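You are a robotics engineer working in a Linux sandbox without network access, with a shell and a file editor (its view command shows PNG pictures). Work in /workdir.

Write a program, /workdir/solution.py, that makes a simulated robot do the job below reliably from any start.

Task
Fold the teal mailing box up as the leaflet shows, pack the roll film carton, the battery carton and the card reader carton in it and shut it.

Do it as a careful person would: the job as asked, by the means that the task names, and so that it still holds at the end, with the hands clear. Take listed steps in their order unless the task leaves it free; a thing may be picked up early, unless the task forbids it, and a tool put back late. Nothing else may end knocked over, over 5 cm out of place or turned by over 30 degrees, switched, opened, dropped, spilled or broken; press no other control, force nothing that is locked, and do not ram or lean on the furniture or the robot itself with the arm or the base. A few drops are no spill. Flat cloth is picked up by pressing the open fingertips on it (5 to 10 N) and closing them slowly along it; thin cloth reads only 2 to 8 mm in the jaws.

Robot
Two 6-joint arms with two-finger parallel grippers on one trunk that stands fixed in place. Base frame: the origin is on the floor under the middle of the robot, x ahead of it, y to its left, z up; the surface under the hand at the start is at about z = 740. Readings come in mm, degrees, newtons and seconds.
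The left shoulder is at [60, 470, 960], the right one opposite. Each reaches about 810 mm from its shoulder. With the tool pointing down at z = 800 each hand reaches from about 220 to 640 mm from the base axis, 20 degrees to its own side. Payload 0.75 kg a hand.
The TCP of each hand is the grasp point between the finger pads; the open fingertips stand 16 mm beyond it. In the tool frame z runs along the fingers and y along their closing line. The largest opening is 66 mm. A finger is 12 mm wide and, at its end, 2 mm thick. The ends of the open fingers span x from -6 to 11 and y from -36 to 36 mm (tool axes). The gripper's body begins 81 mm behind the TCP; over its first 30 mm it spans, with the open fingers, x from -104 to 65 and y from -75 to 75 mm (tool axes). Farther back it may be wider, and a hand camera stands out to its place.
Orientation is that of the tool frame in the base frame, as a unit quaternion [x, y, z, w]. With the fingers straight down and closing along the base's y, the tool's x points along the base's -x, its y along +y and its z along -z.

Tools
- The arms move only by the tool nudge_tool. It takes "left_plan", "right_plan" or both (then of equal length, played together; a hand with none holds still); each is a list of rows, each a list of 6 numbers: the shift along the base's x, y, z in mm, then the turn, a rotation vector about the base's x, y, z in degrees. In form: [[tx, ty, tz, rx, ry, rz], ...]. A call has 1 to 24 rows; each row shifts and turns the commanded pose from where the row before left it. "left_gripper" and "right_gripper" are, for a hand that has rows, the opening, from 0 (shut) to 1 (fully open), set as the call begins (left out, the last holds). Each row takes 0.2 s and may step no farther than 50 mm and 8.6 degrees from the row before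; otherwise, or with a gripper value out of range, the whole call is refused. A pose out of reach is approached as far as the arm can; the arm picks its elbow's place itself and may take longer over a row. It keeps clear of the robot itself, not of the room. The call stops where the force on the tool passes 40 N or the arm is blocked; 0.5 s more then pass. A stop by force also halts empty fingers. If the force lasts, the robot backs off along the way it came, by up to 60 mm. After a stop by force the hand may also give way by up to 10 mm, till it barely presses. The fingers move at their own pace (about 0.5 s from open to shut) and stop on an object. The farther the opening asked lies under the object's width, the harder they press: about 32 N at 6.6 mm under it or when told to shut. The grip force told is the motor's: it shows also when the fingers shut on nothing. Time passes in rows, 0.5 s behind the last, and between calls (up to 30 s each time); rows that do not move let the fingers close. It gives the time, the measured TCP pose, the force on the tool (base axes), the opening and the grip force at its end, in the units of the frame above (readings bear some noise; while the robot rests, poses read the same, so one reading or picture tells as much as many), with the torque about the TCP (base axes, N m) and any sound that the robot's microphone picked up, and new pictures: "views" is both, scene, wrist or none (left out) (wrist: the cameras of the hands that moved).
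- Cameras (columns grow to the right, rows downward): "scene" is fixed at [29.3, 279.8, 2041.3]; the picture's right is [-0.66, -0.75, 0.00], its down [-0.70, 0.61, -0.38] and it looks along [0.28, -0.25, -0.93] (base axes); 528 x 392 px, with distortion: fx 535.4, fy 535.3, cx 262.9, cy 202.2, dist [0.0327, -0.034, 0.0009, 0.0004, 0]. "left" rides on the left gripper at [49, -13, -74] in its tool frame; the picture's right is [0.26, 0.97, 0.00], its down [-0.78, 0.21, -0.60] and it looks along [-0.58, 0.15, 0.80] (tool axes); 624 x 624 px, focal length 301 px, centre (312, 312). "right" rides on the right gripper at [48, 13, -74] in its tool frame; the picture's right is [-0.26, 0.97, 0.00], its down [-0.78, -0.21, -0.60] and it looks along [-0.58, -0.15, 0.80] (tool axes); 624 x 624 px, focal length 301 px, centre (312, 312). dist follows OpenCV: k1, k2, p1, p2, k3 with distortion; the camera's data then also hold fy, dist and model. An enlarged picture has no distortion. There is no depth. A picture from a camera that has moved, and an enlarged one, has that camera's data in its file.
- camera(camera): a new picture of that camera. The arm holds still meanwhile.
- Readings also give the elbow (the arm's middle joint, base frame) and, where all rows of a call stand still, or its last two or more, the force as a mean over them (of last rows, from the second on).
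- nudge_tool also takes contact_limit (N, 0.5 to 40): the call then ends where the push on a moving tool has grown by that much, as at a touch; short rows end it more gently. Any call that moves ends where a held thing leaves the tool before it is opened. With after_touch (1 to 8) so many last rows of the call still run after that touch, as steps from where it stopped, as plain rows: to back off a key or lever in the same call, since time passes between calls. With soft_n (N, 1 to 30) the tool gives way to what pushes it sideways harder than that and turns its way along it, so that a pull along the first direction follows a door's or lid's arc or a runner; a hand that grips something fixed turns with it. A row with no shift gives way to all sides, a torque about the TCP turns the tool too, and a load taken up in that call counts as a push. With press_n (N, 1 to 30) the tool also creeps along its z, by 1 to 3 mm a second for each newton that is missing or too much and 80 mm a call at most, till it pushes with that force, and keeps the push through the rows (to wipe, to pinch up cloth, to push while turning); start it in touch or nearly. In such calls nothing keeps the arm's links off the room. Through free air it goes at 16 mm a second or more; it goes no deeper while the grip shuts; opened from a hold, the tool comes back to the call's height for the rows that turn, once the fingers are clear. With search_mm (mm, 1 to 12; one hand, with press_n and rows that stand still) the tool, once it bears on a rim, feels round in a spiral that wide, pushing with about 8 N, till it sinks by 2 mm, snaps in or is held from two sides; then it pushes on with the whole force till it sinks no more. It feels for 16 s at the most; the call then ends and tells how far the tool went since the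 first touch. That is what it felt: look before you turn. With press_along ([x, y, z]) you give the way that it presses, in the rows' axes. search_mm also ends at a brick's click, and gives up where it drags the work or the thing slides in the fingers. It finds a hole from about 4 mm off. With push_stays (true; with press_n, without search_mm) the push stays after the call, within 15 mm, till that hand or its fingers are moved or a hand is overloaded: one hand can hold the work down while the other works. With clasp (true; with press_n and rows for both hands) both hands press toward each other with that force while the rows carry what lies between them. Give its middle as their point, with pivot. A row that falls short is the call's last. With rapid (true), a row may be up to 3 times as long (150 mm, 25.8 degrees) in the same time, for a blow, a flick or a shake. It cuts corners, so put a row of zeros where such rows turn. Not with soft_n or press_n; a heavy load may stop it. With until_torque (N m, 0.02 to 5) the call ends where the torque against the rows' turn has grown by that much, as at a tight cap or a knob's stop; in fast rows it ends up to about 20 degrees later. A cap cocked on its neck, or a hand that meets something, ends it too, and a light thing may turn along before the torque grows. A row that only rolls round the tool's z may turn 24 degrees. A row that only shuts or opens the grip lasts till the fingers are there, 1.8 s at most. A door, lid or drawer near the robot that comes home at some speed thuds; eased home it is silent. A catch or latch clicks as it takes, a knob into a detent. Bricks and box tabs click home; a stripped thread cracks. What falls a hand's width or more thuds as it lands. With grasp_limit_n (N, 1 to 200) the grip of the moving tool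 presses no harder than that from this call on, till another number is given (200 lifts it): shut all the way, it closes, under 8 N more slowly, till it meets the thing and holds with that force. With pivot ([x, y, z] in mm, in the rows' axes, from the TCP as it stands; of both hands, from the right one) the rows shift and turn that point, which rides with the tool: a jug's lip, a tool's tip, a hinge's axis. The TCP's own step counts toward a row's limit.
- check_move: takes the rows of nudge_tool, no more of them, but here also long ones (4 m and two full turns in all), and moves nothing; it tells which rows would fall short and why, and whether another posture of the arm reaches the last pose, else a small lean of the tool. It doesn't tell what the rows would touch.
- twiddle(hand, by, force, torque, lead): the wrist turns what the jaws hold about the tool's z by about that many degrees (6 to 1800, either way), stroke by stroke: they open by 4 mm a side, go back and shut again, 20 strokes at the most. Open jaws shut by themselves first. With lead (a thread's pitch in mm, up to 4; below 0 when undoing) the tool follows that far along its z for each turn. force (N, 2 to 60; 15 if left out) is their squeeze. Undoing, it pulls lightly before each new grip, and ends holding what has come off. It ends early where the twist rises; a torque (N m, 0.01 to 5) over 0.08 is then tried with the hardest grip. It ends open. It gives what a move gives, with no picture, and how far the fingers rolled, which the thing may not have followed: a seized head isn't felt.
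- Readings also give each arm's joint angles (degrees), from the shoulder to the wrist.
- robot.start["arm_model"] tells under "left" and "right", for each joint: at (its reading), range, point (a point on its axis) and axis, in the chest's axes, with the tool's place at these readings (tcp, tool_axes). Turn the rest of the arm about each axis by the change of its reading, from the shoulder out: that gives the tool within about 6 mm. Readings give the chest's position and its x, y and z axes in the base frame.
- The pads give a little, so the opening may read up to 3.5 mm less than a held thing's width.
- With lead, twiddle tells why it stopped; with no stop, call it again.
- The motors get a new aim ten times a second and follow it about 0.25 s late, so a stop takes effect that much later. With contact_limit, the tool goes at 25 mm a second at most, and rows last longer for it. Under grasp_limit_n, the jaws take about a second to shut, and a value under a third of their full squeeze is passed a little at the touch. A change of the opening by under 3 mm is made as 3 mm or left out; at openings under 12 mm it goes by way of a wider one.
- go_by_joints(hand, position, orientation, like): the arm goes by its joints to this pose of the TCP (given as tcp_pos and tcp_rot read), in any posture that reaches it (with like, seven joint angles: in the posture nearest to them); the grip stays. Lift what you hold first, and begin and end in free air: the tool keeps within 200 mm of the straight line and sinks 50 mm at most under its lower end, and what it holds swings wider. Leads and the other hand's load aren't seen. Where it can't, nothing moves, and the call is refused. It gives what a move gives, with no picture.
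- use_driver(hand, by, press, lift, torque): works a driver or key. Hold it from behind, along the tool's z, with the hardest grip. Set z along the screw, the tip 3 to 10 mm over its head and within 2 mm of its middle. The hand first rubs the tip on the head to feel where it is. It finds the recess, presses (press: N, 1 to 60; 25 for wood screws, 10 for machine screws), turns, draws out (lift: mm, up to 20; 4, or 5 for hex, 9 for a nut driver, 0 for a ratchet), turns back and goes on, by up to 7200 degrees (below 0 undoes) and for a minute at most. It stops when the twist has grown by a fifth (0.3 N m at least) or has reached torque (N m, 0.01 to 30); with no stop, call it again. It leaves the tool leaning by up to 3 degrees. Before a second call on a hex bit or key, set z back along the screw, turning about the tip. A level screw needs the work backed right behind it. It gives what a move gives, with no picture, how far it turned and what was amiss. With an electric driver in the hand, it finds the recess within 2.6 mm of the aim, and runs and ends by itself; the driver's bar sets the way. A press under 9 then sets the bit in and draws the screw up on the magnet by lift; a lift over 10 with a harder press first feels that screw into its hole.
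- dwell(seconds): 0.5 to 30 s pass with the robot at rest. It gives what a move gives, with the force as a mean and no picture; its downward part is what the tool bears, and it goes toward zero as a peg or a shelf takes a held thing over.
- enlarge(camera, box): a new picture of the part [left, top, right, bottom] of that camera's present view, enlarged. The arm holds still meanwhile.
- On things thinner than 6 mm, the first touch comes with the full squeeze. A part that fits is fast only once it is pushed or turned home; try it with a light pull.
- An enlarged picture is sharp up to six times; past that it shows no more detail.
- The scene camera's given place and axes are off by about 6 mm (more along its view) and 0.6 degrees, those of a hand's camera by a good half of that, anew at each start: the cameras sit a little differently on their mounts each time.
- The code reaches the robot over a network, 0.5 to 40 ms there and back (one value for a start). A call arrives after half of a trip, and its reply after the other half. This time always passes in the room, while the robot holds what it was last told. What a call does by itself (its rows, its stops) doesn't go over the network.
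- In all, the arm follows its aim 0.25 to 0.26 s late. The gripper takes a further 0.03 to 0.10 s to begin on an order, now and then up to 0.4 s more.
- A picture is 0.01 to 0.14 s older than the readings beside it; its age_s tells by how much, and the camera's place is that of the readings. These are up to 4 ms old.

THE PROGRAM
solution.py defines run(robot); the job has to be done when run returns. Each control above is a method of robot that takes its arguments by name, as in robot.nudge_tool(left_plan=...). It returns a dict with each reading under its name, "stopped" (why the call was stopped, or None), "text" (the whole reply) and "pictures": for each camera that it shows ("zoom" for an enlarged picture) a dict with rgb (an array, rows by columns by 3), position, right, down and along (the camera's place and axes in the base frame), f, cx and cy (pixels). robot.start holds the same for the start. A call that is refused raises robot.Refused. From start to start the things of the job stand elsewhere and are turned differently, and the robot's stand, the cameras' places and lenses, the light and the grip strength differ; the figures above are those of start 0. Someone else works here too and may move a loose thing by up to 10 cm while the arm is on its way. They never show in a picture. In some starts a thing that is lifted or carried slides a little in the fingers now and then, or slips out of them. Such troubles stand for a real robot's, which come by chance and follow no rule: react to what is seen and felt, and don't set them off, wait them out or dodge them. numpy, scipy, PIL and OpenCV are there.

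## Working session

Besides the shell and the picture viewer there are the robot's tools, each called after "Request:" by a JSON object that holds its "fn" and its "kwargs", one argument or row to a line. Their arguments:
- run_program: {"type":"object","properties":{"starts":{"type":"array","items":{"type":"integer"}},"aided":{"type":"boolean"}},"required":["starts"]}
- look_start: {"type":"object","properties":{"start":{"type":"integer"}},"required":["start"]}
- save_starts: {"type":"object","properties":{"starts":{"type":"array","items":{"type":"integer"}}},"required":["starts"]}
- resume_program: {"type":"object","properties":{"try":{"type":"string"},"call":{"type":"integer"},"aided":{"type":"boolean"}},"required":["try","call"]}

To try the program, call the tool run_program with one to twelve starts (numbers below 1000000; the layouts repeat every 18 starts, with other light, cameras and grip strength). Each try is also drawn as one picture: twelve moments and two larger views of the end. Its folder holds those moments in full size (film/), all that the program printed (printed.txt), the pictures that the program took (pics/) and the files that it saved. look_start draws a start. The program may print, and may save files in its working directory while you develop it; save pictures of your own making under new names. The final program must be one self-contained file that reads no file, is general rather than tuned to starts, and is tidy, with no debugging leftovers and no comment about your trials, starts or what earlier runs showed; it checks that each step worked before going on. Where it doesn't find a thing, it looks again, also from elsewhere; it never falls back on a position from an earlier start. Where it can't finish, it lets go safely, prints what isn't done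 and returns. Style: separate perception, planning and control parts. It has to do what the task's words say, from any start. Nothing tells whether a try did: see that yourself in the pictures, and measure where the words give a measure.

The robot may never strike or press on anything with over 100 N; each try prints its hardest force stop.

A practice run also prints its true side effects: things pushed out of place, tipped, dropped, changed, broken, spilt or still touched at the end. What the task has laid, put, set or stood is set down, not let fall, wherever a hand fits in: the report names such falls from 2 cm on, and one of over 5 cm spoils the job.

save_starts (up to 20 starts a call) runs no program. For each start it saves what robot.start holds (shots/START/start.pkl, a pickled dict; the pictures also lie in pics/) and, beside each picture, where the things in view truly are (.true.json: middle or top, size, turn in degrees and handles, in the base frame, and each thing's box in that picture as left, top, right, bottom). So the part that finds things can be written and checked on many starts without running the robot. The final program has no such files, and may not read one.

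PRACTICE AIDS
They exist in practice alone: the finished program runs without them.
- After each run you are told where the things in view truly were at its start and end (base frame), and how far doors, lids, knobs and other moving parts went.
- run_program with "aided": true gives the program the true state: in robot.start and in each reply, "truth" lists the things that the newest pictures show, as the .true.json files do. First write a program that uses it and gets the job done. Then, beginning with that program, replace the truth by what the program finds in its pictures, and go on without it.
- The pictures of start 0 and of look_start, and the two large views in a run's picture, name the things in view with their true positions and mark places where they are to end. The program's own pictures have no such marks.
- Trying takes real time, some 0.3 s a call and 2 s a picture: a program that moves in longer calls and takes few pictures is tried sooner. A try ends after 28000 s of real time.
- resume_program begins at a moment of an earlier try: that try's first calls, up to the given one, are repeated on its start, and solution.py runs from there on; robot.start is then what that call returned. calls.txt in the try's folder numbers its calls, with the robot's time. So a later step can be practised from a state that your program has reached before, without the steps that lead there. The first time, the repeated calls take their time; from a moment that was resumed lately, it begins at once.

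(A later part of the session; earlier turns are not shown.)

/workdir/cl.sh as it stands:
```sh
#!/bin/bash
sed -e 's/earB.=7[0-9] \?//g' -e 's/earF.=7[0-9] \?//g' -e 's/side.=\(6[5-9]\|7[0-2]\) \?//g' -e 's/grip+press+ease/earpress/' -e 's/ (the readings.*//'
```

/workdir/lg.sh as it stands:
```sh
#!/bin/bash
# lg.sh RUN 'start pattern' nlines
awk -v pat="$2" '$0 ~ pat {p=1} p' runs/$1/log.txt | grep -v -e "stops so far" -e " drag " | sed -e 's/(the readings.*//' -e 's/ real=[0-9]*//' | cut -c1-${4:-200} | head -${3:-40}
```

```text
truly, at the start (base frame, mm): teal mailing box middle [329.0, 103.0, 741.0], turned -32.0 degrees; roll film carton middle [537.0, -226.0, 762.0], turned 85.0 degrees; teal mailing box inside top [330.0, 105.0, 743.0], turned -32.0 degrees; battery carton middle [453.0, -209.0, 759.0], turned 76.0 degrees; card reader carton middle [368.0, -201.0, 758.0], turned 84.0 degrees; mail order work board middle [453.0, -212.0, 744.0], turned 81.0 degrees; white plug middle [450.0, -330.0, 745.0], turned -90.0 degrees; green plug middle [447.0, -364.0, 746.0], turned -90.0 degrees; teal mailing box left side middle [234.0, 164.0, 741.0], turned to -0.0 degrees (shut 90.0, open 0.0); yellow plug middle [439.0, -401.0, 747.0], turned -90.0 degrees; teal mailing box front wall middle [277.0, 20.0, 741.0], turned to -0.0 degrees (shut 90.0, open 0.0); teal mailing box left front ear middle [182.0, 81.0, 741.0], turned to -0.0 degrees (shut 90.0, open 0.0); teal mailing box wall top middle [261.0, -5.0, 741.0], turned to -0.0 degrees (shut 90.0, open 0.0); teal mailing box right front ear middle [373.0, -39.0, 741.0], turned to -0.0 degrees (shut 90.0, open 0.0); teal mailing box inner wall middle [246.0, -30.0, 741.0], turned to 0.0 degrees (shut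 90.0, open 0.0); teal mailing box back wall middle [382.0, 186.0, 741.0], turned to -0.0 degrees (shut 90.0, open 0.0)
truly, at the end (base frame, mm): teal mailing box middle [334.0, 133.0, 742.0], turned -4.0 degrees; roll film carton middle [537.0, -226.0, 762.0], turned 85.0 degrees; teal mailing box inside top [334.0, 135.0, 743.0], turned -4.0 degrees; battery carton middle [453.0, -209.0, 759.0], turned 76.0 degrees; card reader carton middle [368.0, -201.0, 758.0], turned 84.0 degrees; teal mailing box lid flap middle [356.0, 412.0, 741.0], turned to 0.0 degrees (shut 90.0, open 0.0); yellow plug middle [439.0, -401.0, 747.0], turned -90.0 degrees; green plug middle [447.0, -364.0, 746.0], turned -90.0 degrees; teal mailing box left lid wing middle [248.0, 335.0, 742.0], turned to 0.3 degrees (shut 90.0, open 0.0); white plug middle [450.0, -330.0, 745.0], turned -90.0 degrees; teal mailing box lid middle [349.0, 324.0, 741.0], turned to -0.0 degrees (shut 90.0, open 0.0); teal mailing box right lid wing middle [451.0, 319.0, 742.0], turned to 0.3 degrees (shut 90.0, open 0.0); teal mailing box left back ear middle [271.0, 220.0, 775.0], turned to 62.5 degrees (shut 90.0, open 0.0); mail order work board middle [453.0, -212.0, 744.0], turned 81.0 degrees; blue lead middle [620.0, 610.0, 743.0]; teal mailing box back wall middle [342.0, 231.0, 742.0], turned to -0.0 degrees (shut 90.0, open 0.0)
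truly, parts that move: teal mailing box left side turns from 90 (shut) to 0 (open) degrees: -0 at the start, -0 to 141.6 on the way, 71.8 at the end; teal mailing box front wall turns from 90 (shut) to 0 (open) degrees: -0 at the start, -0.5 to 92.6 on the way, 52.9 at the end; teal mailing box left front ear turns from 90 (shut) to 0 (open) degrees: -0 at the start, -12.7 to 143.2 on the way, 74.3 at the end; teal mailing box wall top turns from 90 (shut) to 0 (open) degrees: -0 at the start, -1.1 to 35.8 on the way, 14.4 at the end; teal mailing box right front ear turns from 90 (shut) to 0 (open) degrees: -0 at the start, -10 to 144.1 on the way, 74.2 at the end; teal mailing box inner wall turns from 90 (shut) to 0 (open) degrees: 0 at the start, 0 to 118.3 on the way, 67.9 at the end; teal mailing box back wall turns from 90 (shut) to 0 (open) degrees: -0 at the start, -1.5 to 0.6 on the way, -0 at the end; teal mailing box left lid wing turns from 90 (shut) to 0 (open) degrees: 0 at the start, 0 to 0.3 on the way, 0.3 at the end
While sliding the box: the box has been moved
While sliding the box: the box has been moved
While sliding the box: the box has been moved
While lifting the left side wall: the hands find no way to share the work
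While sliding the box: the box has been moved
While creasing the inner wall: a move was cut short: stopped in row 10 (right hand): the force on the tool passed its limit at 40 N (the readings are from after the stop); the commanded pose is now the measured one
While locking the inner wall: TEST abort
While sliding the box: the hands can't slide the card
While sliding the box: the hands can't slide the card
While sliding the box: the hands can't slide the card
While locking the inner wall: a pose was out of the left hand's reach
While sliding the box: the hands can't slide the card
While sliding the box: the hands can't slide the card
While sliding the box: the hands can't slide the card
While locking the inner wall: the hands find no way to share the work
While sliding the box: the hands can't slide the card
While sliding the box: the hands can't slide the card
While sliding the box: the hands can't slide the card
While locking the inner wall: the hands find no way to share the work
While sliding the box: the hands can't slide the card
While sliding the box: the hands can't slide the card
While sliding the box: the hands can't slide the card
While locking the inner wall: the hands find no way to share the work
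Not done: locking the inner wall, lifting the right wing, folding the right wing, lifting the left wing, folding the left wing, lifting the lid flap, folding the lid flap, squaring the right back ear, raising the back wall, packing the roll film carton, packing the battery carton, packing the card reader carton, shutting the lid

start 8: the program ran to its end; ended at 1212 s after 547 calls; force stops 1, the hardest at 40 N; side effects: none; picture: runs/054_start8/film.png
truly, at the start (base frame, mm): teal mailing box middle [382.0, 172.0, 741.0], turned -18.0 degrees; roll film carton middle [508.0, -153.0, 762.0], turned 81.0 degrees; teal mailing box inside top [383.0, 173.0, 743.0], turned -18.0 degrees; battery carton middle [425.0, -132.0, 759.0], turned 72.0 degrees; card reader carton middle [341.0, -118.0, 758.0], turned 80.0 degrees; mail order work board middle [425.0, -135.0, 744.0], turned 77.0 degrees; white plug middle [500.0, -280.0, 745.0], turned -90.0 degrees; green plug middle [497.0, -314.0, 746.0], turned -90.0 degrees; teal mailing box left side middle [275.0, 207.0, 741.0], turned to -0.0 degrees (shut 90.0, open 0.0); teal mailing box front wall middle [352.0, 78.0, 741.0], turned to -0.0 degrees (shut 90.0, open 0.0); teal mailing box left front ear middle [245.0, 114.0, 741.0], turned to -0.0 degrees (shut 90.0, open 0.0); yellow plug middle [489.0, -351.0, 747.0], turned -90.0 degrees; teal mailing box wall top middle [342.0, 50.0, 741.0], turned to -0.0 degrees (shut 90.0, open 0.0); teal mailing box inner wall middle [333.0, 22.0, 741.0], turned to -0.0 degrees (shut 90.0, open 0.0); teal mailing box back wall middle [413.0, 265.0, 741.0], turned to -0.0 degrees (shut 90.0, open 0.0); teal mailing box left back ear middle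 [306.0, 300.0, 741.0], turned to 0.0 degrees (shut 90.0, open 0.0)
truly, at the end (base frame, mm): teal mailing box middle [336.0, 42.0, 741.0], turned -1.0 degrees; roll film carton middle [336.0, 78.0, 757.0], turned -2.0 degrees; teal mailing box inside top [336.0, 44.0, 743.0], turned -1.0 degrees; battery carton middle [305.0, 25.0, 754.0], turned 89.0 degrees; card reader carton middle [342.0, -118.0, 758.0], turned 80.0 degrees; teal mailing box lid flap middle [339.0, 298.0, 823.0], turned to 49.9 degrees (shut 90.0, open 0.0); teal mailing box left lid wing middle [257.0, 224.0, 801.0], turned to 91.4 degrees (shut 90.0, open 0.0); teal mailing box lid middle [338.0, 227.0, 781.0], turned to -0.1 degrees (shut 90.0, open 0.0); yellow plug middle [489.0, -351.0, 747.0], turned -90.0 degrees; teal mailing box right lid wing middle [420.0, 222.0, 801.0], turned to 91.0 degrees (shut 90.0, open 0.0); green plug middle [497.0, -314.0, 746.0], turned -90.0 degrees; blue plug middle [500.0, 660.0, 746.0], turned -90.0 degrees; white plug middle [500.0, -280.0, 745.0], turned -90.0 degrees; red plug middle [500.0, 700.0, 746.0], turned -90.0 degrees; teal mailing box back wall middle [337.0, 139.0, 750.0], turned to 19.1 degrees (shut 90.0, open 0.0); teal mailing box left back ear middle [279.0, 111.0, 769.0], turned to 91.2 degrees (shut 90.0, open 0.0)
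truly, parts that move: teal mailing box left side turns from 90 (shut) to 0 (open) degrees: -0 at the start, -0 to 140.8 on the way, 88.6 at the end; teal mailing box front wall turns from 90 (shut) to 0 (open) degrees: -0 at the start, -0.3 to 91.7 on the way, 89.6 at the end; teal mailing box left front ear turns from 90 (shut) to 0 (open) degrees: -0 at the start, -11.1 to 141.8 on the way, 89.6 at the end; teal mailing box wall top turns from 90 (shut) to 0 (open) degrees: -0 at the start, -0.3 to 88.9 on the way, 79.2 at the end; teal mailing box inner wall turns from 90 (shut) to 0 (open) degrees: -0 at the start, -0 to 123.9 on the way, 99.9 at the end; teal mailing box back wall turns from 90 (shut) to 0 (open) degrees: -0 at the start, -1.3 to 19.1 on the way, 19.1 at the end; teal mailing box left back ear turns from 90 (shut) to 0 (open) degrees: 0 at the start, -11.1 to 172 on the way, 91.2 at the end; teal mailing box left lid wing turns from 90 (shut) to 0 (open) degrees: 0 at the start, 0 to 172 on the way, 91.4 at the end
While lifting the right side wall: the edge has slipped out of the fingers
While lifting the left wing: a move was cut short: stopped in row 1 (left hand): the force on the tool passed its limit at 40 N (the readings are from after the stop); the commanded pose is now the measured one
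While lifting the lid flap: the edge has slipped out of the fingers
While packing the battery carton: the carton isn't in the fingers
While packing the card reader carton: no hand can take the carton to the box
While packing the card reader carton: no hand can take the carton to the box
While packing the card reader carton: no hand can take the carton to the box
While packing the card reader carton: no hand can take the carton to the box
While packing the card reader carton: no hand can take the carton to the box
Not done: packing the card reader carton, shutting the lid

start 9: the program ran to its end; ended at 683 s after 329 calls; force stops 0; side effects: none; picture: runs/054_start9/film.png
truly, at the start (base frame, mm): teal mailing box middle [394.0, 89.0, 741.0], turned -24.0 degrees; roll film carton middle [463.0, -272.0, 762.0], turned 89.0 degrees; teal mailing box inside top [395.0, 90.0, 743.0], turned -24.0 degrees; battery carton middle [378.0, -262.0, 759.0], turned 80.0 degrees; card reader carton middle [293.0, -260.0, 758.0], turned 88.0 degrees; mail order work board middle [378.0, -265.0, 744.0], turned 85.0 degrees; white plug middle [500.0, -380.0, 745.0], turned -90.0 degrees; green plug middle [497.0, -414.0, 746.0], turned -90.0 degrees; teal mailing box front wall middle [354.0, -1.0, 741.0], turned to -0.0 degrees (shut 90.0, open 0.0); teal mailing box wall top middle [342.0, -29.0, 741.0], turned to -0.0 degrees (shut 90.0, open 0.0); yellow plug middle [489.0, -451.0, 747.0], turned -90.0 degrees; teal mailing box left front ear middle [251.0, 45.0, 741.0], turned to -0.0 degrees (shut 90.0, open 0.0); teal mailing box inner wall middle [330.0, -55.0, 741.0], turned to -0.0 degrees (shut 90.0, open 0.0); teal mailing box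 left side middle [290.0, 135.0, 741.0], turned to -0.0 degrees (shut 90.0, open 0.0); teal mailing box right front ear middle [457.0, -47.0, 741.0], turned to -0.0 degrees (shut 90.0, open 0.0); teal mailing box right side middle [497.0, 43.0, 741.0], turned to -0.0 degrees (shut 90.0, open 0.0)
truly, at the end (base frame, mm): teal mailing box middle [396.0, 158.0, 741.0], turned 2.0 degrees; roll film carton middle [463.0, -272.0, 762.0], turned 89.0 degrees; teal mailing box inside top [396.0, 159.0, 743.0], turned 2.0 degrees; battery carton middle [378.0, -262.0, 759.0], turned 80.0 degrees; card reader carton middle [293.0, -260.0, 758.0], turned 88.0 degrees; teal mailing box lid flap middle [388.0, 437.0, 742.0], turned to 0.0 degrees (shut 90.0, open 0.0); teal mailing box left lid wing middle [288.0, 349.0, 742.0], turned to 0.7 degrees (shut 90.0, open 0.0); teal mailing box lid middle [390.0, 349.0, 741.0], turned to -0.0 degrees (shut 90.0, open 0.0); yellow plug middle [489.0, -451.0, 747.0], turned -90.0 degrees; green plug middle [497.0, -414.0, 746.0], turned -90.0 degrees; white plug middle [500.0, -380.0, 745.0], turned -90.0 degrees; teal mailing box left back ear middle [323.0, 231.0, 777.0], turned to 75.3 degrees (shut 90.0, open 0.0); blue plug middle [500.0, 560.0, 746.0], turned -90.0 degrees; mail order work board middle [378.0, -265.0, 744.0], turned 85.0 degrees; red plug middle [500.0, 600.0, 746.0], turned -90.0 degrees; teal mailing box right lid wing middle [492.0, 355.0, 742.0], turned to 0.4 degrees (shut 90.0, open 0.0)
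truly, parts that move: teal mailing box front wall turns from 90 (shut) to 0 (open) degrees: -0 at the start, -0.1 to 31.5 on the way, 23.6 at the end; teal mailing box wall top turns from 90 (shut) to 0 (open) degrees: -0 at the start, -0.1 to 6.5 on the way, 1.1 at the end; teal mailing box left front ear turns from 90 (shut) to 0 (open) degrees: -0 at the start, -13.5 to 144.9 on the way, 73.1 at the end; teal mailing box inner wall turns from 90 (shut) to 0 (open) degrees: -0 at the start, -0 to 95.2 on the way, 46.7 at the end; teal mailing box left side turns from 90 (shut) to 0 (open) degrees: -0 at the start, -0 to 142 on the way, 67.7 at the end; teal mailing box right front ear turns from 90 (shut) to 0 (open) degrees: -0 at the start, -9.4 to 143.6 on the way, 72.2 at the end; teal mailing box right side turns from 90 (shut) to 0 (open) degrees: -0 at the start, -0 to 139.9 on the way, 67.6 at the end; teal mailing box left lid wing turns from 90 (shut) to 0 (open) degrees: 0 at the start, 0 to 0.7 on the way, 0.7 at the end
While sliding the box: the hands can't slide the card
While sliding the box: the hands can't slide the card
While sliding the box: the hands can't slide the card
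While sliding the box: the hands can't slide the card
While sliding the box: the hands can't slide the card
While sliding the box: the hands can't slide the card
While sliding the box: the hands can't slide the card
While sliding the box: the hands can't slide the card
While sliding the box: the hands can't slide the card
While locking the inner wall: the hands find no way to share the work
While sliding the box: the hands can't slide the card
While sliding the box: the hands can't slide the card
While sliding the box: the hands can't slide the card
While locking the inner wall: the hands find no way to share the work
While sliding the box: the hands can't slide the card
While sliding the box: the hands can't slide the card
While sliding the box: the hands can't slide the card
While locking the inner wall: the hands find no way to share the work
While sliding the box: the hands can't slide the card
While sliding the box: the hands can't slide the card
While sliding the box: the hands can't slide the card
While locking the inner wall: the hands find no way to share the work
While sliding the box: the hands can't slide the card
While sliding the box: the hands can't slide the card
While sliding the box: the hands can't slide the card
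While locking the inner wall: the hands find no way to share the work
Not done: locking the inner wall, lifting the right wing, folding the right wing, lifting the left wing, folding the left wing, lifting the lid flap, folding the lid flap, squaring the right back ear, squaring the left back ear, raising the back wall, packing the roll film carton, packing the battery carton, packing the card reader carton, shutting the lid

start 11: the program ran to its end; ended at 1218 s after 532 calls; force stops 0; side effects: none; picture: runs/054_start11/film.png
truly, at the start (base frame, mm): teal mailing box middle [389.0, 128.0, 741.0], turned 2.0 degrees; roll film carton middle [577.0, -126.0, 762.0], turned 112.0 degrees; teal mailing box inside top [389.0, 130.0, 743.0], turned 2.0 degrees; battery carton middle [495.0, -150.0, 759.0], turned 103.0 degrees; card reader carton middle [416.0, -181.0, 758.0], turned 111.0 degrees; mail order work board middle [496.0, -153.0, 744.0], turned 108.0 degrees; teal mailing box left side middle [276.0, 125.0, 741.0], turned to -0.0 degrees (shut 90.0, open 0.0); teal mailing box inner wall middle [394.0, -30.0, 741.0], turned to -0.0 degrees (shut 90.0, open 0.0); teal mailing box left back ear middle [273.0, 222.0, 741.0], turned to 0.0 degrees (shut 90.0, open 0.0); teal mailing box back wall middle [386.0, 226.0, 741.0], turned to -0.0 degrees (shut 90.0, open 0.0); teal mailing box wall top middle [393.0, 0.0, 741.0], turned to -0.0 degrees (shut 90.0, open 0.0); white plug middle [550.0, -280.0, 745.0], turned -90.0 degrees; teal mailing box left front ear middle [279.0, 27.0, 741.0], turned to -0.0 degrees (shut 90.0, open 0.0); teal mailing box front wall middle [392.0, 30.0, 741.0], turned to -0.0 degrees (shut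 90.0, open 0.0); green plug middle [547.0, -314.0, 746.0], turned -90.0 degrees; teal mailing box right side middle [502.0, 131.0, 741.0], turned to -0.0 degrees (shut 90.0, open 0.0)
truly, at the end (base frame, mm): teal mailing box middle [333.0, 39.0, 741.0], turned -1.0 degrees; teal mailing box inside top [333.0, 41.0, 743.0], turned -1.0 degrees; yellow plug middle [539.0, -351.0, 747.0], turned -90.0 degrees; green plug middle [547.0, -314.0, 746.0], turned -90.0 degrees; blue plug middle [550.0, 660.0, 746.0], turned -90.0 degrees; white plug middle [550.0, -280.0, 745.0], turned -90.0 degrees; red plug middle [550.0, 700.0, 746.0], turned -90.0 degrees; teal mailing box back wall middle [334.0, 111.0, 768.0], turned to 89.3 degrees (shut 90.0, open 0.0); teal mailing box left back ear middle [277.0, 108.0, 768.0], turned to 89.6 degrees (shut 90.0, open 0.0)
truly, parts that move: teal mailing box left side turns from 90 (shut) to 0 (open) degrees: -0 at the start, -0 to 142.2 on the way, 88.7 at the end; teal mailing box inner wall turns from 90 (shut) to 0 (open) degrees: -0 at the start, -0 to 120.5 on the way, 100.2 at the end; teal mailing box left back ear turns from 90 (shut) to 0 (open) degrees: 0 at the start, -13.7 to 172 on the way, 89.6 at the end; teal mailing box back wall turns from 90 (shut) to 0 (open) degrees: -0 at the start, -1.2 to 90.5 on the way, 89.3 at the end; teal mailing box wall top turns from 90 (shut) to 0 (open) degrees: -0 at the start, -0.3 to 88.9 on the way, 78.9 at the end; teal mailing box left front ear turns from 90 (shut) to 0 (open) degrees: -0 at the start, -13.7 to 141.6 on the way, 89.6 at the end; teal mailing box front wall turns from 90 (shut) to 0 (open) degrees: -0 at the start, -0.2 to 93.1 on the way, 89.6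 at the end; teal mailing box right side turns from 90 (shut) to 0 (open) degrees: -0 at the start, -0 to 140 on the way, 88.7 at the end
While packing the roll film carton: a finger has landed on something
The box is folded, packed and shut.

start 13: the program ran to its end; ended at 699 s after 320 calls; force stops 1, the hardest at 40 N; side effects: none; picture: runs/054_start13/film.png
truly, at the start (base frame, mm): teal mailing box middle [341.0, 126.0, 741.0], turned -11.0 degrees; roll film carton middle [502.0, -159.0, 762.0], turned 93.0 degrees; teal mailing box inside top [341.0, 128.0, 743.0], turned -11.0 degrees; battery carton middle [417.0, -155.0, 759.0], turned 84.0 degrees; card reader carton middle [332.0, -159.0, 758.0], turned 92.0 degrees; mail order work board middle [417.0, -158.0, 744.0], turned 89.0 degrees; white plug middle [450.0, -280.0, 745.0], turned -90.0 degrees; teal mailing box front wall middle [323.0, 29.0, 741.0], turned to -0.0 degrees (shut 90.0, open 0.0); teal mailing box back wall middle [359.0, 223.0, 741.0], turned to -0.0 degrees (shut 90.0, open 0.0); teal mailing box left side middle [230.0, 147.0, 741.0], turned to -0.0 degrees (shut 90.0, open 0.0); green plug middle [447.0, -314.0, 746.0], turned -90.0 degrees; teal mailing box right side middle [452.0, 105.0, 741.0], turned to -0.0 degrees (shut 90.0, open 0.0); teal mailing box wall top middle [317.0, 0.0, 741.0], turned to -0.0 degrees (shut 90.0, open 0.0); teal mailing box left front ear middle [212.0, 51.0, 741.0], turned to -0.0 degrees (shut 90.0, open 0.0); yellow plug middle [439.0, -351.0, 747.0], turned -90.0 degrees; teal mailing box left back ear middle [248.0, 243.0, 741.0], turned to 0.0 degrees (shut 90.0, open 0.0)
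truly, at the end (base frame, mm): teal mailing box middle [317.0, 135.0, 742.0], turned -7.0 degrees; roll film carton middle [502.0, -159.0, 762.0], turned 93.0 degrees; teal mailing box inside top [318.0, 137.0, 743.0], turned -7.0 degrees; battery carton middle [417.0, -155.0, 759.0], turned 84.0 degrees; card reader carton middle [332.0, -159.0, 758.0], turned 92.0 degrees; teal mailing box lid flap middle [351.0, 413.0, 742.0], turned to 0.0 degrees (shut 90.0, open 0.0); yellow plug middle [439.0, -351.0, 747.0], turned -90.0 degrees; green plug middle [447.0, -314.0, 746.0], turned -90.0 degrees; teal mailing box left lid wing middle [240.0, 341.0, 742.0], turned to 0.5 degrees (shut 90.0, open 0.0); white plug middle [450.0, -280.0, 745.0], turned -90.0 degrees; teal mailing box lid middle [340.0, 325.0, 741.0], turned to 0.0 degrees (shut 90.0, open 0.0); blue lead middle [620.0, 660.0, 743.0]; red lead middle [620.0, 700.0, 743.0]; teal mailing box right lid wing middle [442.0, 316.0, 742.0], turned to 0.3 degrees (shut 90.0, open 0.0); mail order work board middle [417.0, -158.0, 744.0], turned 89.0 degrees; yellow lead middle [620.0, -350.0, 743.0]
truly, parts that move: teal mailing box front wall turns from 90 (shut) to 0 (open) degrees: -0 at the start, -0.1 to 99.1 on the way, 55.6 at the end; teal mailing box back wall turns from 90 (shut) to 0 (open) degrees: -0 at the start, -0.4 to 0.2 on the way, -0 at the end; teal mailing box left side turns from 90 (shut) to 0 (open) degrees: -0 at the start, -0 to 142.1 on the way, 72 at the end; teal mailing box right side turns from 90 (shut) to 0 (open) degrees: -0 at the start, -0 to 139.2 on the way, 71.1 at the end; teal mailing box wall top turns from 90 (shut) to 0 (open) degrees: -0 at the start, -0.5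 to 12.3 on the way, 1.9 at the end; teal mailing box left front ear turns from 90 (shut) to 0 (open) degrees: -0 at the start, -13.6 to 152.1 on the way, 79.9 at the end; teal mailing box left back ear turns from 90 (shut) to 0 (open) degrees: 0 at the start, -13.6 to 147.7 on the way, 74.2 at the end; teal mailing box lid flap turns from 90 (shut) to 0 (open) degrees: 0 at the start, 0 to 0 on the way, 0 at the end
While locking the inner wall: a move was cut short: stopped in row 2 (right hand): the force on the tool passed its limit at 40 N (the readings are from after the stop); the commanded pose is now the measured one
While sliding the box: the hands can't slide the card
While sliding the box: the hands can't slide the card
While sliding the box: the hands can't slide the card
While folding the left front ear: the hands find no way to share the work
While sliding the box: the hands can't slide the card
While sliding the box: the hands can't slide the card
While sliding the box: the hands can't slide the card
While locking the inner wall: the hands find no way to share the work
While sliding the box: the hands can't slide the card
While sliding the box: the hands can't slide the card
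While sliding the box: the hands can't slide the card
While locking the inner wall: the hands find no way to share the work
While sliding the box: the hands can't slide the card
While sliding the box: the hands can't slide the card
While sliding the box: the hands can't slide the card
While locking the inner wall: the hands find no way to share the work
While sliding the box: the hands can't slide the card
While sliding the box: the hands can't slide the card
While sliding the box: the hands can't slide the card
While locking the inner wall: the hands find no way to share the work
Not done: locking the inner wall, lifting the right wing, folding the right wing, lifting the left wing, folding the left wing, lifting the lid flap, folding the lid flap, squaring the right back ear, squaring the left back ear, raising the back wall, packing the roll film carton, packing the battery carton, packing the card reader carton, shutting the lid

start 14: the program ran to its end; ended at 1256 s after 584 calls; force stops 0; side effects: none; picture: runs/054_start14/film.png
truly, at the start (base frame, mm): teal mailing box middle [398.0, 127.0, 741.0], turned 25.0 degrees; roll film carton middle [542.0, -146.0, 762.0], turned 103.0 degrees; teal mailing box inside top [397.0, 129.0, 743.0], turned 25.0 degrees; battery carton middle [457.0, -157.0, 759.0], turned 94.0 degrees; card reader carton middle [374.0, -175.0, 758.0], turned 102.0 degrees; mail order work board middle [458.0, -160.0, 744.0], turned 99.0 degrees; teal mailing box left front ear middle [336.0, -9.0, 741.0], turned to -0.0 degrees (shut 90.0, open 0.0); white plug middle [550.0, -280.0, 745.0], turned -90.0 degrees; teal mailing box inner wall middle [464.0, -16.0, 741.0], turned to -0.0 degrees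 (shut 90.0, open 0.0); green plug middle [547.0, -314.0, 746.0], turned -90.0 degrees; teal mailing box wall top middle [452.0, 11.0, 741.0], turned to -0.0 degrees (shut 90.0, open 0.0); teal mailing box left side middle [295.0, 79.0, 741.0], turned to -0.0 degrees (shut 90.0, open 0.0); teal mailing box left back ear middle [254.0, 168.0, 741.0], turned to 0.0 degrees (shut 90.0, open 0.0); teal mailing box back wall middle [356.0, 216.0, 741.0], turned to -0.0 degrees (shut 90.0, open 0.0); yellow plug middle [539.0, -351.0, 747.0], turned -90.0 degrees; teal mailing box front wall middle [439.0, 38.0, 741.0], turned to -0.0 degrees (shut 90.0, open 0.0)
truly, at the end (base frame, mm): teal mailing box middle [334.0, 45.0, 741.0], turned -1.0 degrees; roll film carton middle [337.0, 81.0, 757.0], turned -1.0 degrees; teal mailing box inside top [334.0, 47.0, 743.0], turned -1.0 degrees; battery carton middle [307.0, 27.0, 754.0], turned 89.0 degrees; card reader carton middle [374.0, -175.0, 758.0], turned 102.0 degrees; teal mailing box lid flap middle [338.0, 293.0, 839.0], turned to 48.9 degrees (shut 90.0, open 0.0); teal mailing box left lid wing middle [257.0, 222.0, 810.0], turned to 96.4 degrees (shut 90.0, open 0.0); teal mailing box lid middle [336.0, 226.0, 791.0], turned to -0.1 degrees (shut 90.0, open 0.0); teal mailing box right lid wing middle [418.0, 219.0, 810.0], turned to 91.1 degrees (shut 90.0, open 0.0); yellow plug middle [539.0, -351.0, 747.0], turned -90.0 degrees; green plug middle [547.0, -314.0, 746.0], turned -90.0 degrees; white plug middle [550.0, -280.0, 745.0], turned -90.0 degrees; teal mailing box back wall middle [335.0, 141.0, 753.0], turned to 24.4 degrees (shut 90.0, open 0.0); teal mailing box left back ear middle [277.0,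 114.0, 769.0], turned to 91.2 degrees (shut 90.0, open 0.0); mail order work board middle [458.0, -160.0, 744.0], turned 99.0 degrees; teal mailing box right back ear middle [393.0, 111.0, 769.0], turned to 93.4 degrees (shut 90.0, open 0.0)
truly, parts that move: teal mailing box left front ear turns from 90 (shut) to 0 (open) degrees: -0 at the start, -11.5 to 143.8 on the way, 89.9 at the end; teal mailing box inner wall turns from 90 (shut) to 0 (open) degrees: -0 at the start, -0 to 122.7 on the way, 100.8 at the end; teal mailing box wall top turns from 90 (shut) to 0 (open) degrees: -0 at the start, -0.2 to 87.4 on the way, 78.2 at the end; teal mailing box left side turns from 90 (shut) to 0 (open) degrees: -0 at the start, -0 to 141 on the way, 88.5 at the end; teal mailing box left back ear turns from 90 (shut) to 0 (open) degrees: 0 at the start, -11.4 to 172 on the way, 91.2 at the end; teal mailing box back wall turns from 90 (shut) to 0 (open) degrees: -0 at the start, -1.9 to 24.5 on the way, 24.4 at the end; teal mailing box front wall turns from 90 (shut) to 0 (open) degrees: -0 at the start, -0.1 to 93.9 on the way, 89.6 at the end; teal mailing box lid flap turns from 90 (shut) to 0 (open) degrees: 0 at the start, -0.1 to 108.7 on the way, 48.9 at the end
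While locking the inner wall: TEST abort
While sliding the box: the hands can't slide the card
While sliding the box: the hands can't slide the card
While sliding the box: the hands can't slide the card
While locking the inner wall: the hands find no way to share the work
While lifting the lid flap: the edge has slipped out of the fingers
While packing the roll film carton: a finger has landed on something
While packing the roll film carton: a finger has landed on something
While packing the card reader carton: no hand can take the carton to the box
While packing the card reader carton: no hand can take the carton to the box
While packing the card reader carton: no hand can take the carton to the box
While packing the card reader carton: no hand can take the carton to the box
While packing the card reader carton: no hand can take the carton to the box
Not done: packing the card reader carton, shutting the lid
```

```bash
cd /workdir; for s in 2 8 11 14; do echo "=== $s"; grep -e "top=" runs/054_start$s/log.txt | grep -v " fit " | awk '{t=""; for(i=1;i<=NF;i++) if($i ~ /^top=/) t=$i; if(t!=p && (t ~ /top=[789][0-9]/)) printf "%s %s %s; ", $1,$2,t; p=t}'; echo; done; ./lg.sh 054_start6 '^== ' 400 170 | grep -e "^==" -e fit -e astray -e PRINT | head -32 | ./cl.sh
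```

```text
=== 2
#252 lean_on top=81; #253 lean_on top=84; #254 lean_on top=88; #255 lean_on top=89; #258 ease top=88; #268 ease top=86; #297 ease top=85; #314 grip top=84; #316 ease top=83; #335 ease top=82; #354 grip top=81; #356 ease top=80; #375 ease top=79; #464 ease top=78; 
=== 8
#300 press_harder top=72; #301 lean_on top=83; #302 lean_on top=86; #303 lean_on top=88; #305 lean_on top=89; #307 ease top=88; #318 ease top=86; #348 ease top=84; #377 ease top=83; #399 ease top=82; #418 ease top=80; #457 ease top=79; 
=== 11
#271 press_harder top=72; #272 lean_on top=83; #273 lean_on top=86; #274 lean_on top=89; #278 ease top=88; #289 ease top=86; #318 ease top=84; #337 ease top=83; #379 ease top=82; #398 ease top=80; #459 ease top=79; 
=== 14
#309 lean_on top=80; #310 lean_on top=82; #311 lean_on top=84; #312 lean_on top=85; #313 lean_on top=87; #315 ease top=86; #336 grip top=87; #338 ease top=85; #368 ease top=83; #397 ease top=82; #420 ease top=81; #450 ease top=80; #487 grip top=79; #489 ease top=78; 
== #20 t=59 sliding the box 0 (array([308., 155.]), 7)
  #28 fit 0.95 as 0.03 box [310.3 153. ] -2.3  | T 316 155 -2 
== #28 t=84 sliding the box 0 (array([308., 155.]), 7)
  #40 fit 0.95 as 0.04 box [306.  155.1] 3.0  | T 311 157 3 
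== #40 t=108 lifting the right side wall 1
  #49 fit 0.96 as 0.04 box [294.1 155. ] 3.1 sideR=15 | T 299 157 3 
== #49 t=129 sliding the box 0 (array([308., 155.]), 7)
  #59 fit 0.96 as 0.04 box [303.5 157.1] 4.7 sideR=15 | T 309 159 5 
== #59 t=154 folding the right side wall 1
  #70 fit 0.95 as 0.03 box [303.4 157. ] 4.7 | T 309 159 5 
== #70 t=181 sliding the box 0 (array([395., 155.]), 7)
  #75 astray 0.41
PRINT While sliding the box: the box has been moved
  #78 fit 0.95 as 0.03 box [303.3 157. ] 4.7 | T 309 159 5 
== #78 t=203 sliding the box 0 (array([349.2, 156. ]), 6)
  #82 astray 0.32
PRINT While sliding the box: the box has been moved
  #85 fit 0.95 as 0.03 box [303.3 157. ] 4.7 | T 309 159 5 
== #85 t=222 sliding the box 0 (array([326.2, 156.5]), 5)
  #90 astray 0.34
PRINT While sliding the box: the box has been moved
  #93 fit 0.95 as 0.03 box [303.3 157. ] 4.7 | T 309 159 5 
== #93 t=243 lifting the left side wall 1
PRINT While lifting the left side wall: the hands find no way to share the work
  #96 fit 0.95 as 0.03 box [303.3 157. ] 4.7 | T 309 159 5 
== #96 t=246 sliding the box 0 (array([395., 155.]), 7)
  #101 astray 0.41
PRINT While sliding the box: the box has been moved
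  #104 fit 0.94 as 0.03 box [303.3 157. ] 4.7 | T 309 159 5 
== #104 t=266 sliding the box 0 (array([349.2, 156. ]), 6)
  #108 astray 0.28
  #116 fit 0.93 as 0.03 box [338.2 158.7] 6.1 | T 343 160 6 
```

```bash
cd /workdir && for s in 2 8 11 14; do echo "=== $s"; ./lg.sh 054_start$s '== .*packing' 120 200 | grep -v -e worth -e "^end" | sed -e 's/ear..=[0-9]* *//g' -e 's/side.=[0-9]* *//g' -e 's/wing.=[0-9]* *//g' -e 's/\(front\|top\|inner\|flap\|back\)=[0-9]* *//g' | awk '/no hand/{exit} /shutting/{exit} {print}' | grep -v -e " put " | cut -c1-130 | head -34; done 2>&1 | head -100
```

```text
=== 2
== #422 t=981 packing the roll film carton 1
  #423 carton roll film [ 414.5 -204.3  746.3] 83.5 28.0 c0.50 | T ([409.0, -200.0, 762.0], -96.0, 0)
  #425 carton roll film [ 413.1 -203.2  746.3] 83.9 28.0 c0.58 | T ([409.0, -200.0, 762.0], -96.0, 0)
  #426 pick R[99 -229 61] e[2 -2 3] F[1 2 4] o51.8 T 333 38 -5 
  #427 pick R[99 -228 22] e[2 -1 3] F[1 2 4] o51.8 T 333 38 -5 
  #428 pick R[100 -228 12] e[3 -0 9] F[-10 -11 16] o52.2 T 333 38 -5 
  #429 pick R[99 -228 18] e[2 -1 3] F[6 6 -5] o51.8 T 333 38 -5 
  #430 pick R[97 -228 18] e[0 -1 3] F[3 3 -0] o28.8 T 333 38 -5 
  #431 pick R[98 -229 42] e[1 -1 2] F[0 -0 -5] o28.8 T 333 38 -5 
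  in hand [-1.1  0.   0. ] 1
  #437 carton roll film [342.8  70.7 741.3] -5.4 28.0 c0.54 | T ([337.0, 73.0, 757.0], -5.0, 0)
  #439 fit 0.86 as 0.02 box [338.7  36.3] -5.4 lid=2 | T 333 38 -5 win
== #439 t=1008 packing the battery carton 1
  #440 carton battery [ 498.  -222.2  746.3] 74.7 42.0 c0.69 | T ([492.0, -218.0, 759.0], -105.0, 0)
  #442 carton battery [ 495.1 -223.4  746.3] 75.0 42.0 c0.51 | T ([492.0, -218.0, 759.0], -105.0, 0)
  #443 pick R[182 -247 60] e[2 1 2] F[2 -0 4] o65.6 T 333 38 -5 
  #444 pick R[182 -246 22] e[3 2 3] F[2 1 4] o65.6 T 333 38 -5 
  #445 pick R[182 -246 10] e[3 1 8] F[-8 -5 9] o65.2 T 333 38 -5 
  #446 pick R[181 -248 16] e[1 -0 3] F[10 5 -5] o65.6 T 333 38 -5 
  #447 pick R[180 -248 17] e[1 -1 4] F[10 6 -0] o42.0 T 333 38 -5 
  #448 pick R[180 -248 41] e[1 -1 3] F[-0 -0 -6] o42.0 T 333 38 -5 
  in hand [-0.6  0.   0. ] 1
  #454 carton battery [309.2  23.6 741.3] 80.0 42.0 c0.38 | T ([304.0, 22.0, 754.0], -95.0, 0)
PRINT While packing the battery carton: the carton doesn't lie where it was to go
  #457 fit 0.85 as 0.02 box [338.7  36.3] -5.4 lid=2 | T 333 38 -5 win
== #457 t=1035 sliding the box 0 (array([330.,  43.]), 0)
  #461 grip R[2 -69 42] e[2 -1 4] F[2 2 3] o36.0 T 333 38 -5 
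  #462 grip R[2 -70 40] e[2 -2 2] F[1 1 5] o8.6 T 333 37 -5 
  #463 slide R[0 -65 40] e[3 -3 2] F[-5 -12 1] o8.6 T 326 42 -1 
  #464 ease R[0 -62 79] e[3 -1 4] F[1 -1 -5] o35.6 T 326 42 -1 
  #467 fit 0.85 as 0.03 box [331.7  40.7] -0.8 lid=2 | T 326 42 -1 win
== #467 t=1057 packing the battery carton 2
  #468 carton battery [302.3  23.  746.3] 89.9 42.0 c0.65 | T ([298.0, 25.0, 754.0], -91.0, 0)
  #470 carton battery [302.4  23.3 741.3] 89.2 42.0 c0.67 | T ([298.0, 25.0, 754.0], -91.0, 0)
=== 8
== #482 t=1108 packing the roll film carton 1
  #483 carton roll film [ 504.2 -154.3  747. ] 81.0 28.0 c0.58 | T ([508.0, -153.0, 762.0], 81.0, 0)
  #485 carton roll film [ 502.5 -155.   747. ] 81.6 28.0 c0.50 | T ([508.0, -153.0, 762.0], 81.0, 0)
  #486 pick R[174 -200 59] e[1 -1 2] F[2 -0 4] o52.0 T 336 42 -1 
  #487 pick R[175 -200 20] e[2 -1 2] F[2 0 4] o52.0 T 336 42 -1 
  #488 pick R[177 -198 11] e[4 2 9] F[-7 -5 10] o51.2 T 336 42 -1 
  #489 pick R[172 -200 12] e[-1 -1 -2] F[13 8 -5] o52.0 T 336 42 -1 
  #490 pick R[172 -200 13] e[-1 -1 -1] F[11 6 1] o27.2 T 336 42 -1 
  #491 pick R[172 -199 37] e[-1 0 -1] F[1 1 -6] o27.2 T 336 42 -1 
  in hand [-1.8  0.   0. ] 3
  #497 carton roll film [330.9  77.8 742. ] -1.5 28.0 c0.51 | T ([336.0, 78.0, 757.0], -2.0, 0)
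  #499 fit 0.85 as 0.02 box [330.7  42.2] -0.5 | T 336 42 -1 
== #499 t=1136 packing the battery carton 1
  #500 carton battery [ 421.6 -132.6  747. ] 72.7 42.0 c0.73 | T ([425.0, -132.0, 759.0], 72.0, 0)
  #502 carton battery [ 420.4 -132.4  747. ] 72.5 42.0 c0.64 | T ([425.0, -132.0, 759.0], 72.0, 0)
  #503 pick R[91 -177 60] e[2 0 2] F[1 0 3] o66.0 T 336 42 -1 
  #504 pick R[92 -176 25] e[2 1 6] F[0 -1 9] o65.6 T 336 42 -1 
  #505 pick R[95 -172 21] e[5 6 19] F[-12 -8 20] o64.0 T 336 42 -1 
  #506 pick R[89 -177 23] e[-1 1 -1] F[-2 0 -7] o66.0 T 336 42 -1 
  #507 pick R[90 -176 25] e[0 1 1] F[1 3 -5] o0.0 T 336 42 -1 
PRINT While packing the battery carton: the carton isn't in the fingers
  #510 fit 0.85 as 0.03 box [330.7  42.3] -0.5 | T 336 42 -1 
== #510 t=1154 packing the battery carton 2
  #511 carton battery [ 486.9 -128.3  747. ] 78.3 42.0 c0.73 | T ([491.0, -128.0, 759.0], 78.0, 0)
  #513 carton battery [ 485.1 -129.   747. ] 78.3 42.0 c0.65 | T ([491.0, -128.0, 759.0], 78.0, 0)
  #514 pick R[156 -174 59] e[1 -1 1] F[2 1 3] o66.0 T 336 42 -1 
  #515 pick R[156 -174 21] e[1 -0 2] F[2 1 3] o66.0 T 336 42 -1 
  #516 pick R[158 -173 11] e[3 0 9] F[-13 -10 10] o64.8 T 336 42 -1 
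  #517 pick R[155 -176 13] e[-0 -2 -2] F[12 9 -5] o66.0 T 336 42 -1 
  #518 pick R[153 -176 14] e[-2 -2 -1] F[6 4 1] o42.0 T 336 42 -1 
  #519 pick R[155 -175 37] e[-0 -1 -2] F[2 -1 -6] o42.0 T 336 42 -1 
  in hand [-1.1  0.   0. ] 0
  #525 carton battery [299.5  25.3 742. ] 89.3 42.0 c0.42 | T ([305.0, 25.0, 754.0], 89.0, 0)
  #527 fit 0.85 as 0.02 box [330.7  42.3] -0.5 | T 336 42 -1 
=== 11
== #444 t=1049 packing the roll film carton 1
  #445 carton roll film [ 575.4 -128.6  747.6] 112.2 28.0 c0.52 | T ([577.0, -126.0, 762.0], 112.0, 0)
  #447 carton roll film [ 572.5 -128.6  747.6] 112.3 28.0 c0.45 | T ([577.0, -126.0, 762.0], 112.0, 0)
  #448 pick R[247 -140 59] e[1 -1 1] F[4 3 4] o52.2 T 342 39 -6 
  #449 pick R[253 -136 41] e[7 3 21] F[2 2 19] o51.9 T 342 39 -6 
PRINT While packing the roll film carton: a finger has landed on something
  #452 fit 0.84 as 0.03 box [338.9  37.8] -5.9 | T 342 39 -6 
== #452 t=1062 sliding the box 0 (array([330.,  43.]), 0)
  #456 grip R[-0 -66 39] e[-0 2 1] F[2 3 4] o36.0 T 342 39 -6 
  #457 grip R[-2 -68 35] e[-2 -0 -3] F[-1 -3 6] o8.7 T 342 40 -6 
  #458 slide R[-3 -64 36] e[-1 -1 -2] F[-6 -14 1] o8.7 T 334 44 -1 
  #459 ease R[-4 -63 72] e[-1 0 -3] F[0 -2 -5] o35.7 T 334 44 -1 
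  #462 fit 0.85 as 0.03 box [330.4  42.7] -0.6 | T 334 44 -1 
== #462 t=1083 packing the roll film carton 2
  #463 carton roll film [ 545.4 -131.3  747.6] 112.0 28.0 c0.52 | T ([547.0, -129.0, 762.0], 112.0, 0)
  #465 carton roll film [ 543.  -133.2  742.6] 112.1 28.0 c0.52 | T ([547.0, -129.0, 762.0], 112.0, 0)
  #466 pick R[215 -170 56] e[2 -0 3] F[3 4 4] o51.6 T 334 44 -1 
  #467 pick R[214 -170 22] e[1 0 2] F[1 1 5] o51.6 T 334 44 -1 
  #468 pick R[220 -168 14] e[7 2 11] F[-7 -6 9] o51.0 T 334 44 -1 
  #469 pick R[215 -170 16] e[2 -0 0] F[6 5 -6] o51.6 T 334 44 -1 
  #470 pick R[215 -171 18] e[2 -1 2] F[7 4 0] o28.5 T 334 44 -1 
  #471 pick R[213 -172 38] e[1 -2 -3] F[-1 -1 -6] o28.5 T 334 44 -1 
  in hand [-3.2  0.   0. ] 3
  #477 carton roll film [333.6  80.7 742.6] -0.5 28.0 c0.49 | T ([337.0, 83.0, 757.0], 179.0, 0)
  #479 fit 0.85 as 0.03 box [330.5  43. ] -0.6 | T 334 44 -1 
== #479 t=1111 packing the battery carton 1
  #480 carton battery [ 488.9 -154.2  747.6] 104.7 42.0 c0.73 | T ([492.0, -151.0, 759.0], 105.0, 0)
  #482 carton battery [ 487.  -153.8  747.6] 104.9 42.0 c0.70 | T ([492.0, -151.0, 759.0], 105.0, 0)
  #483 pick R[160 -199 59] e[0 0 0] F[2 2 4] o66.0 T 334 44 -1 
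```

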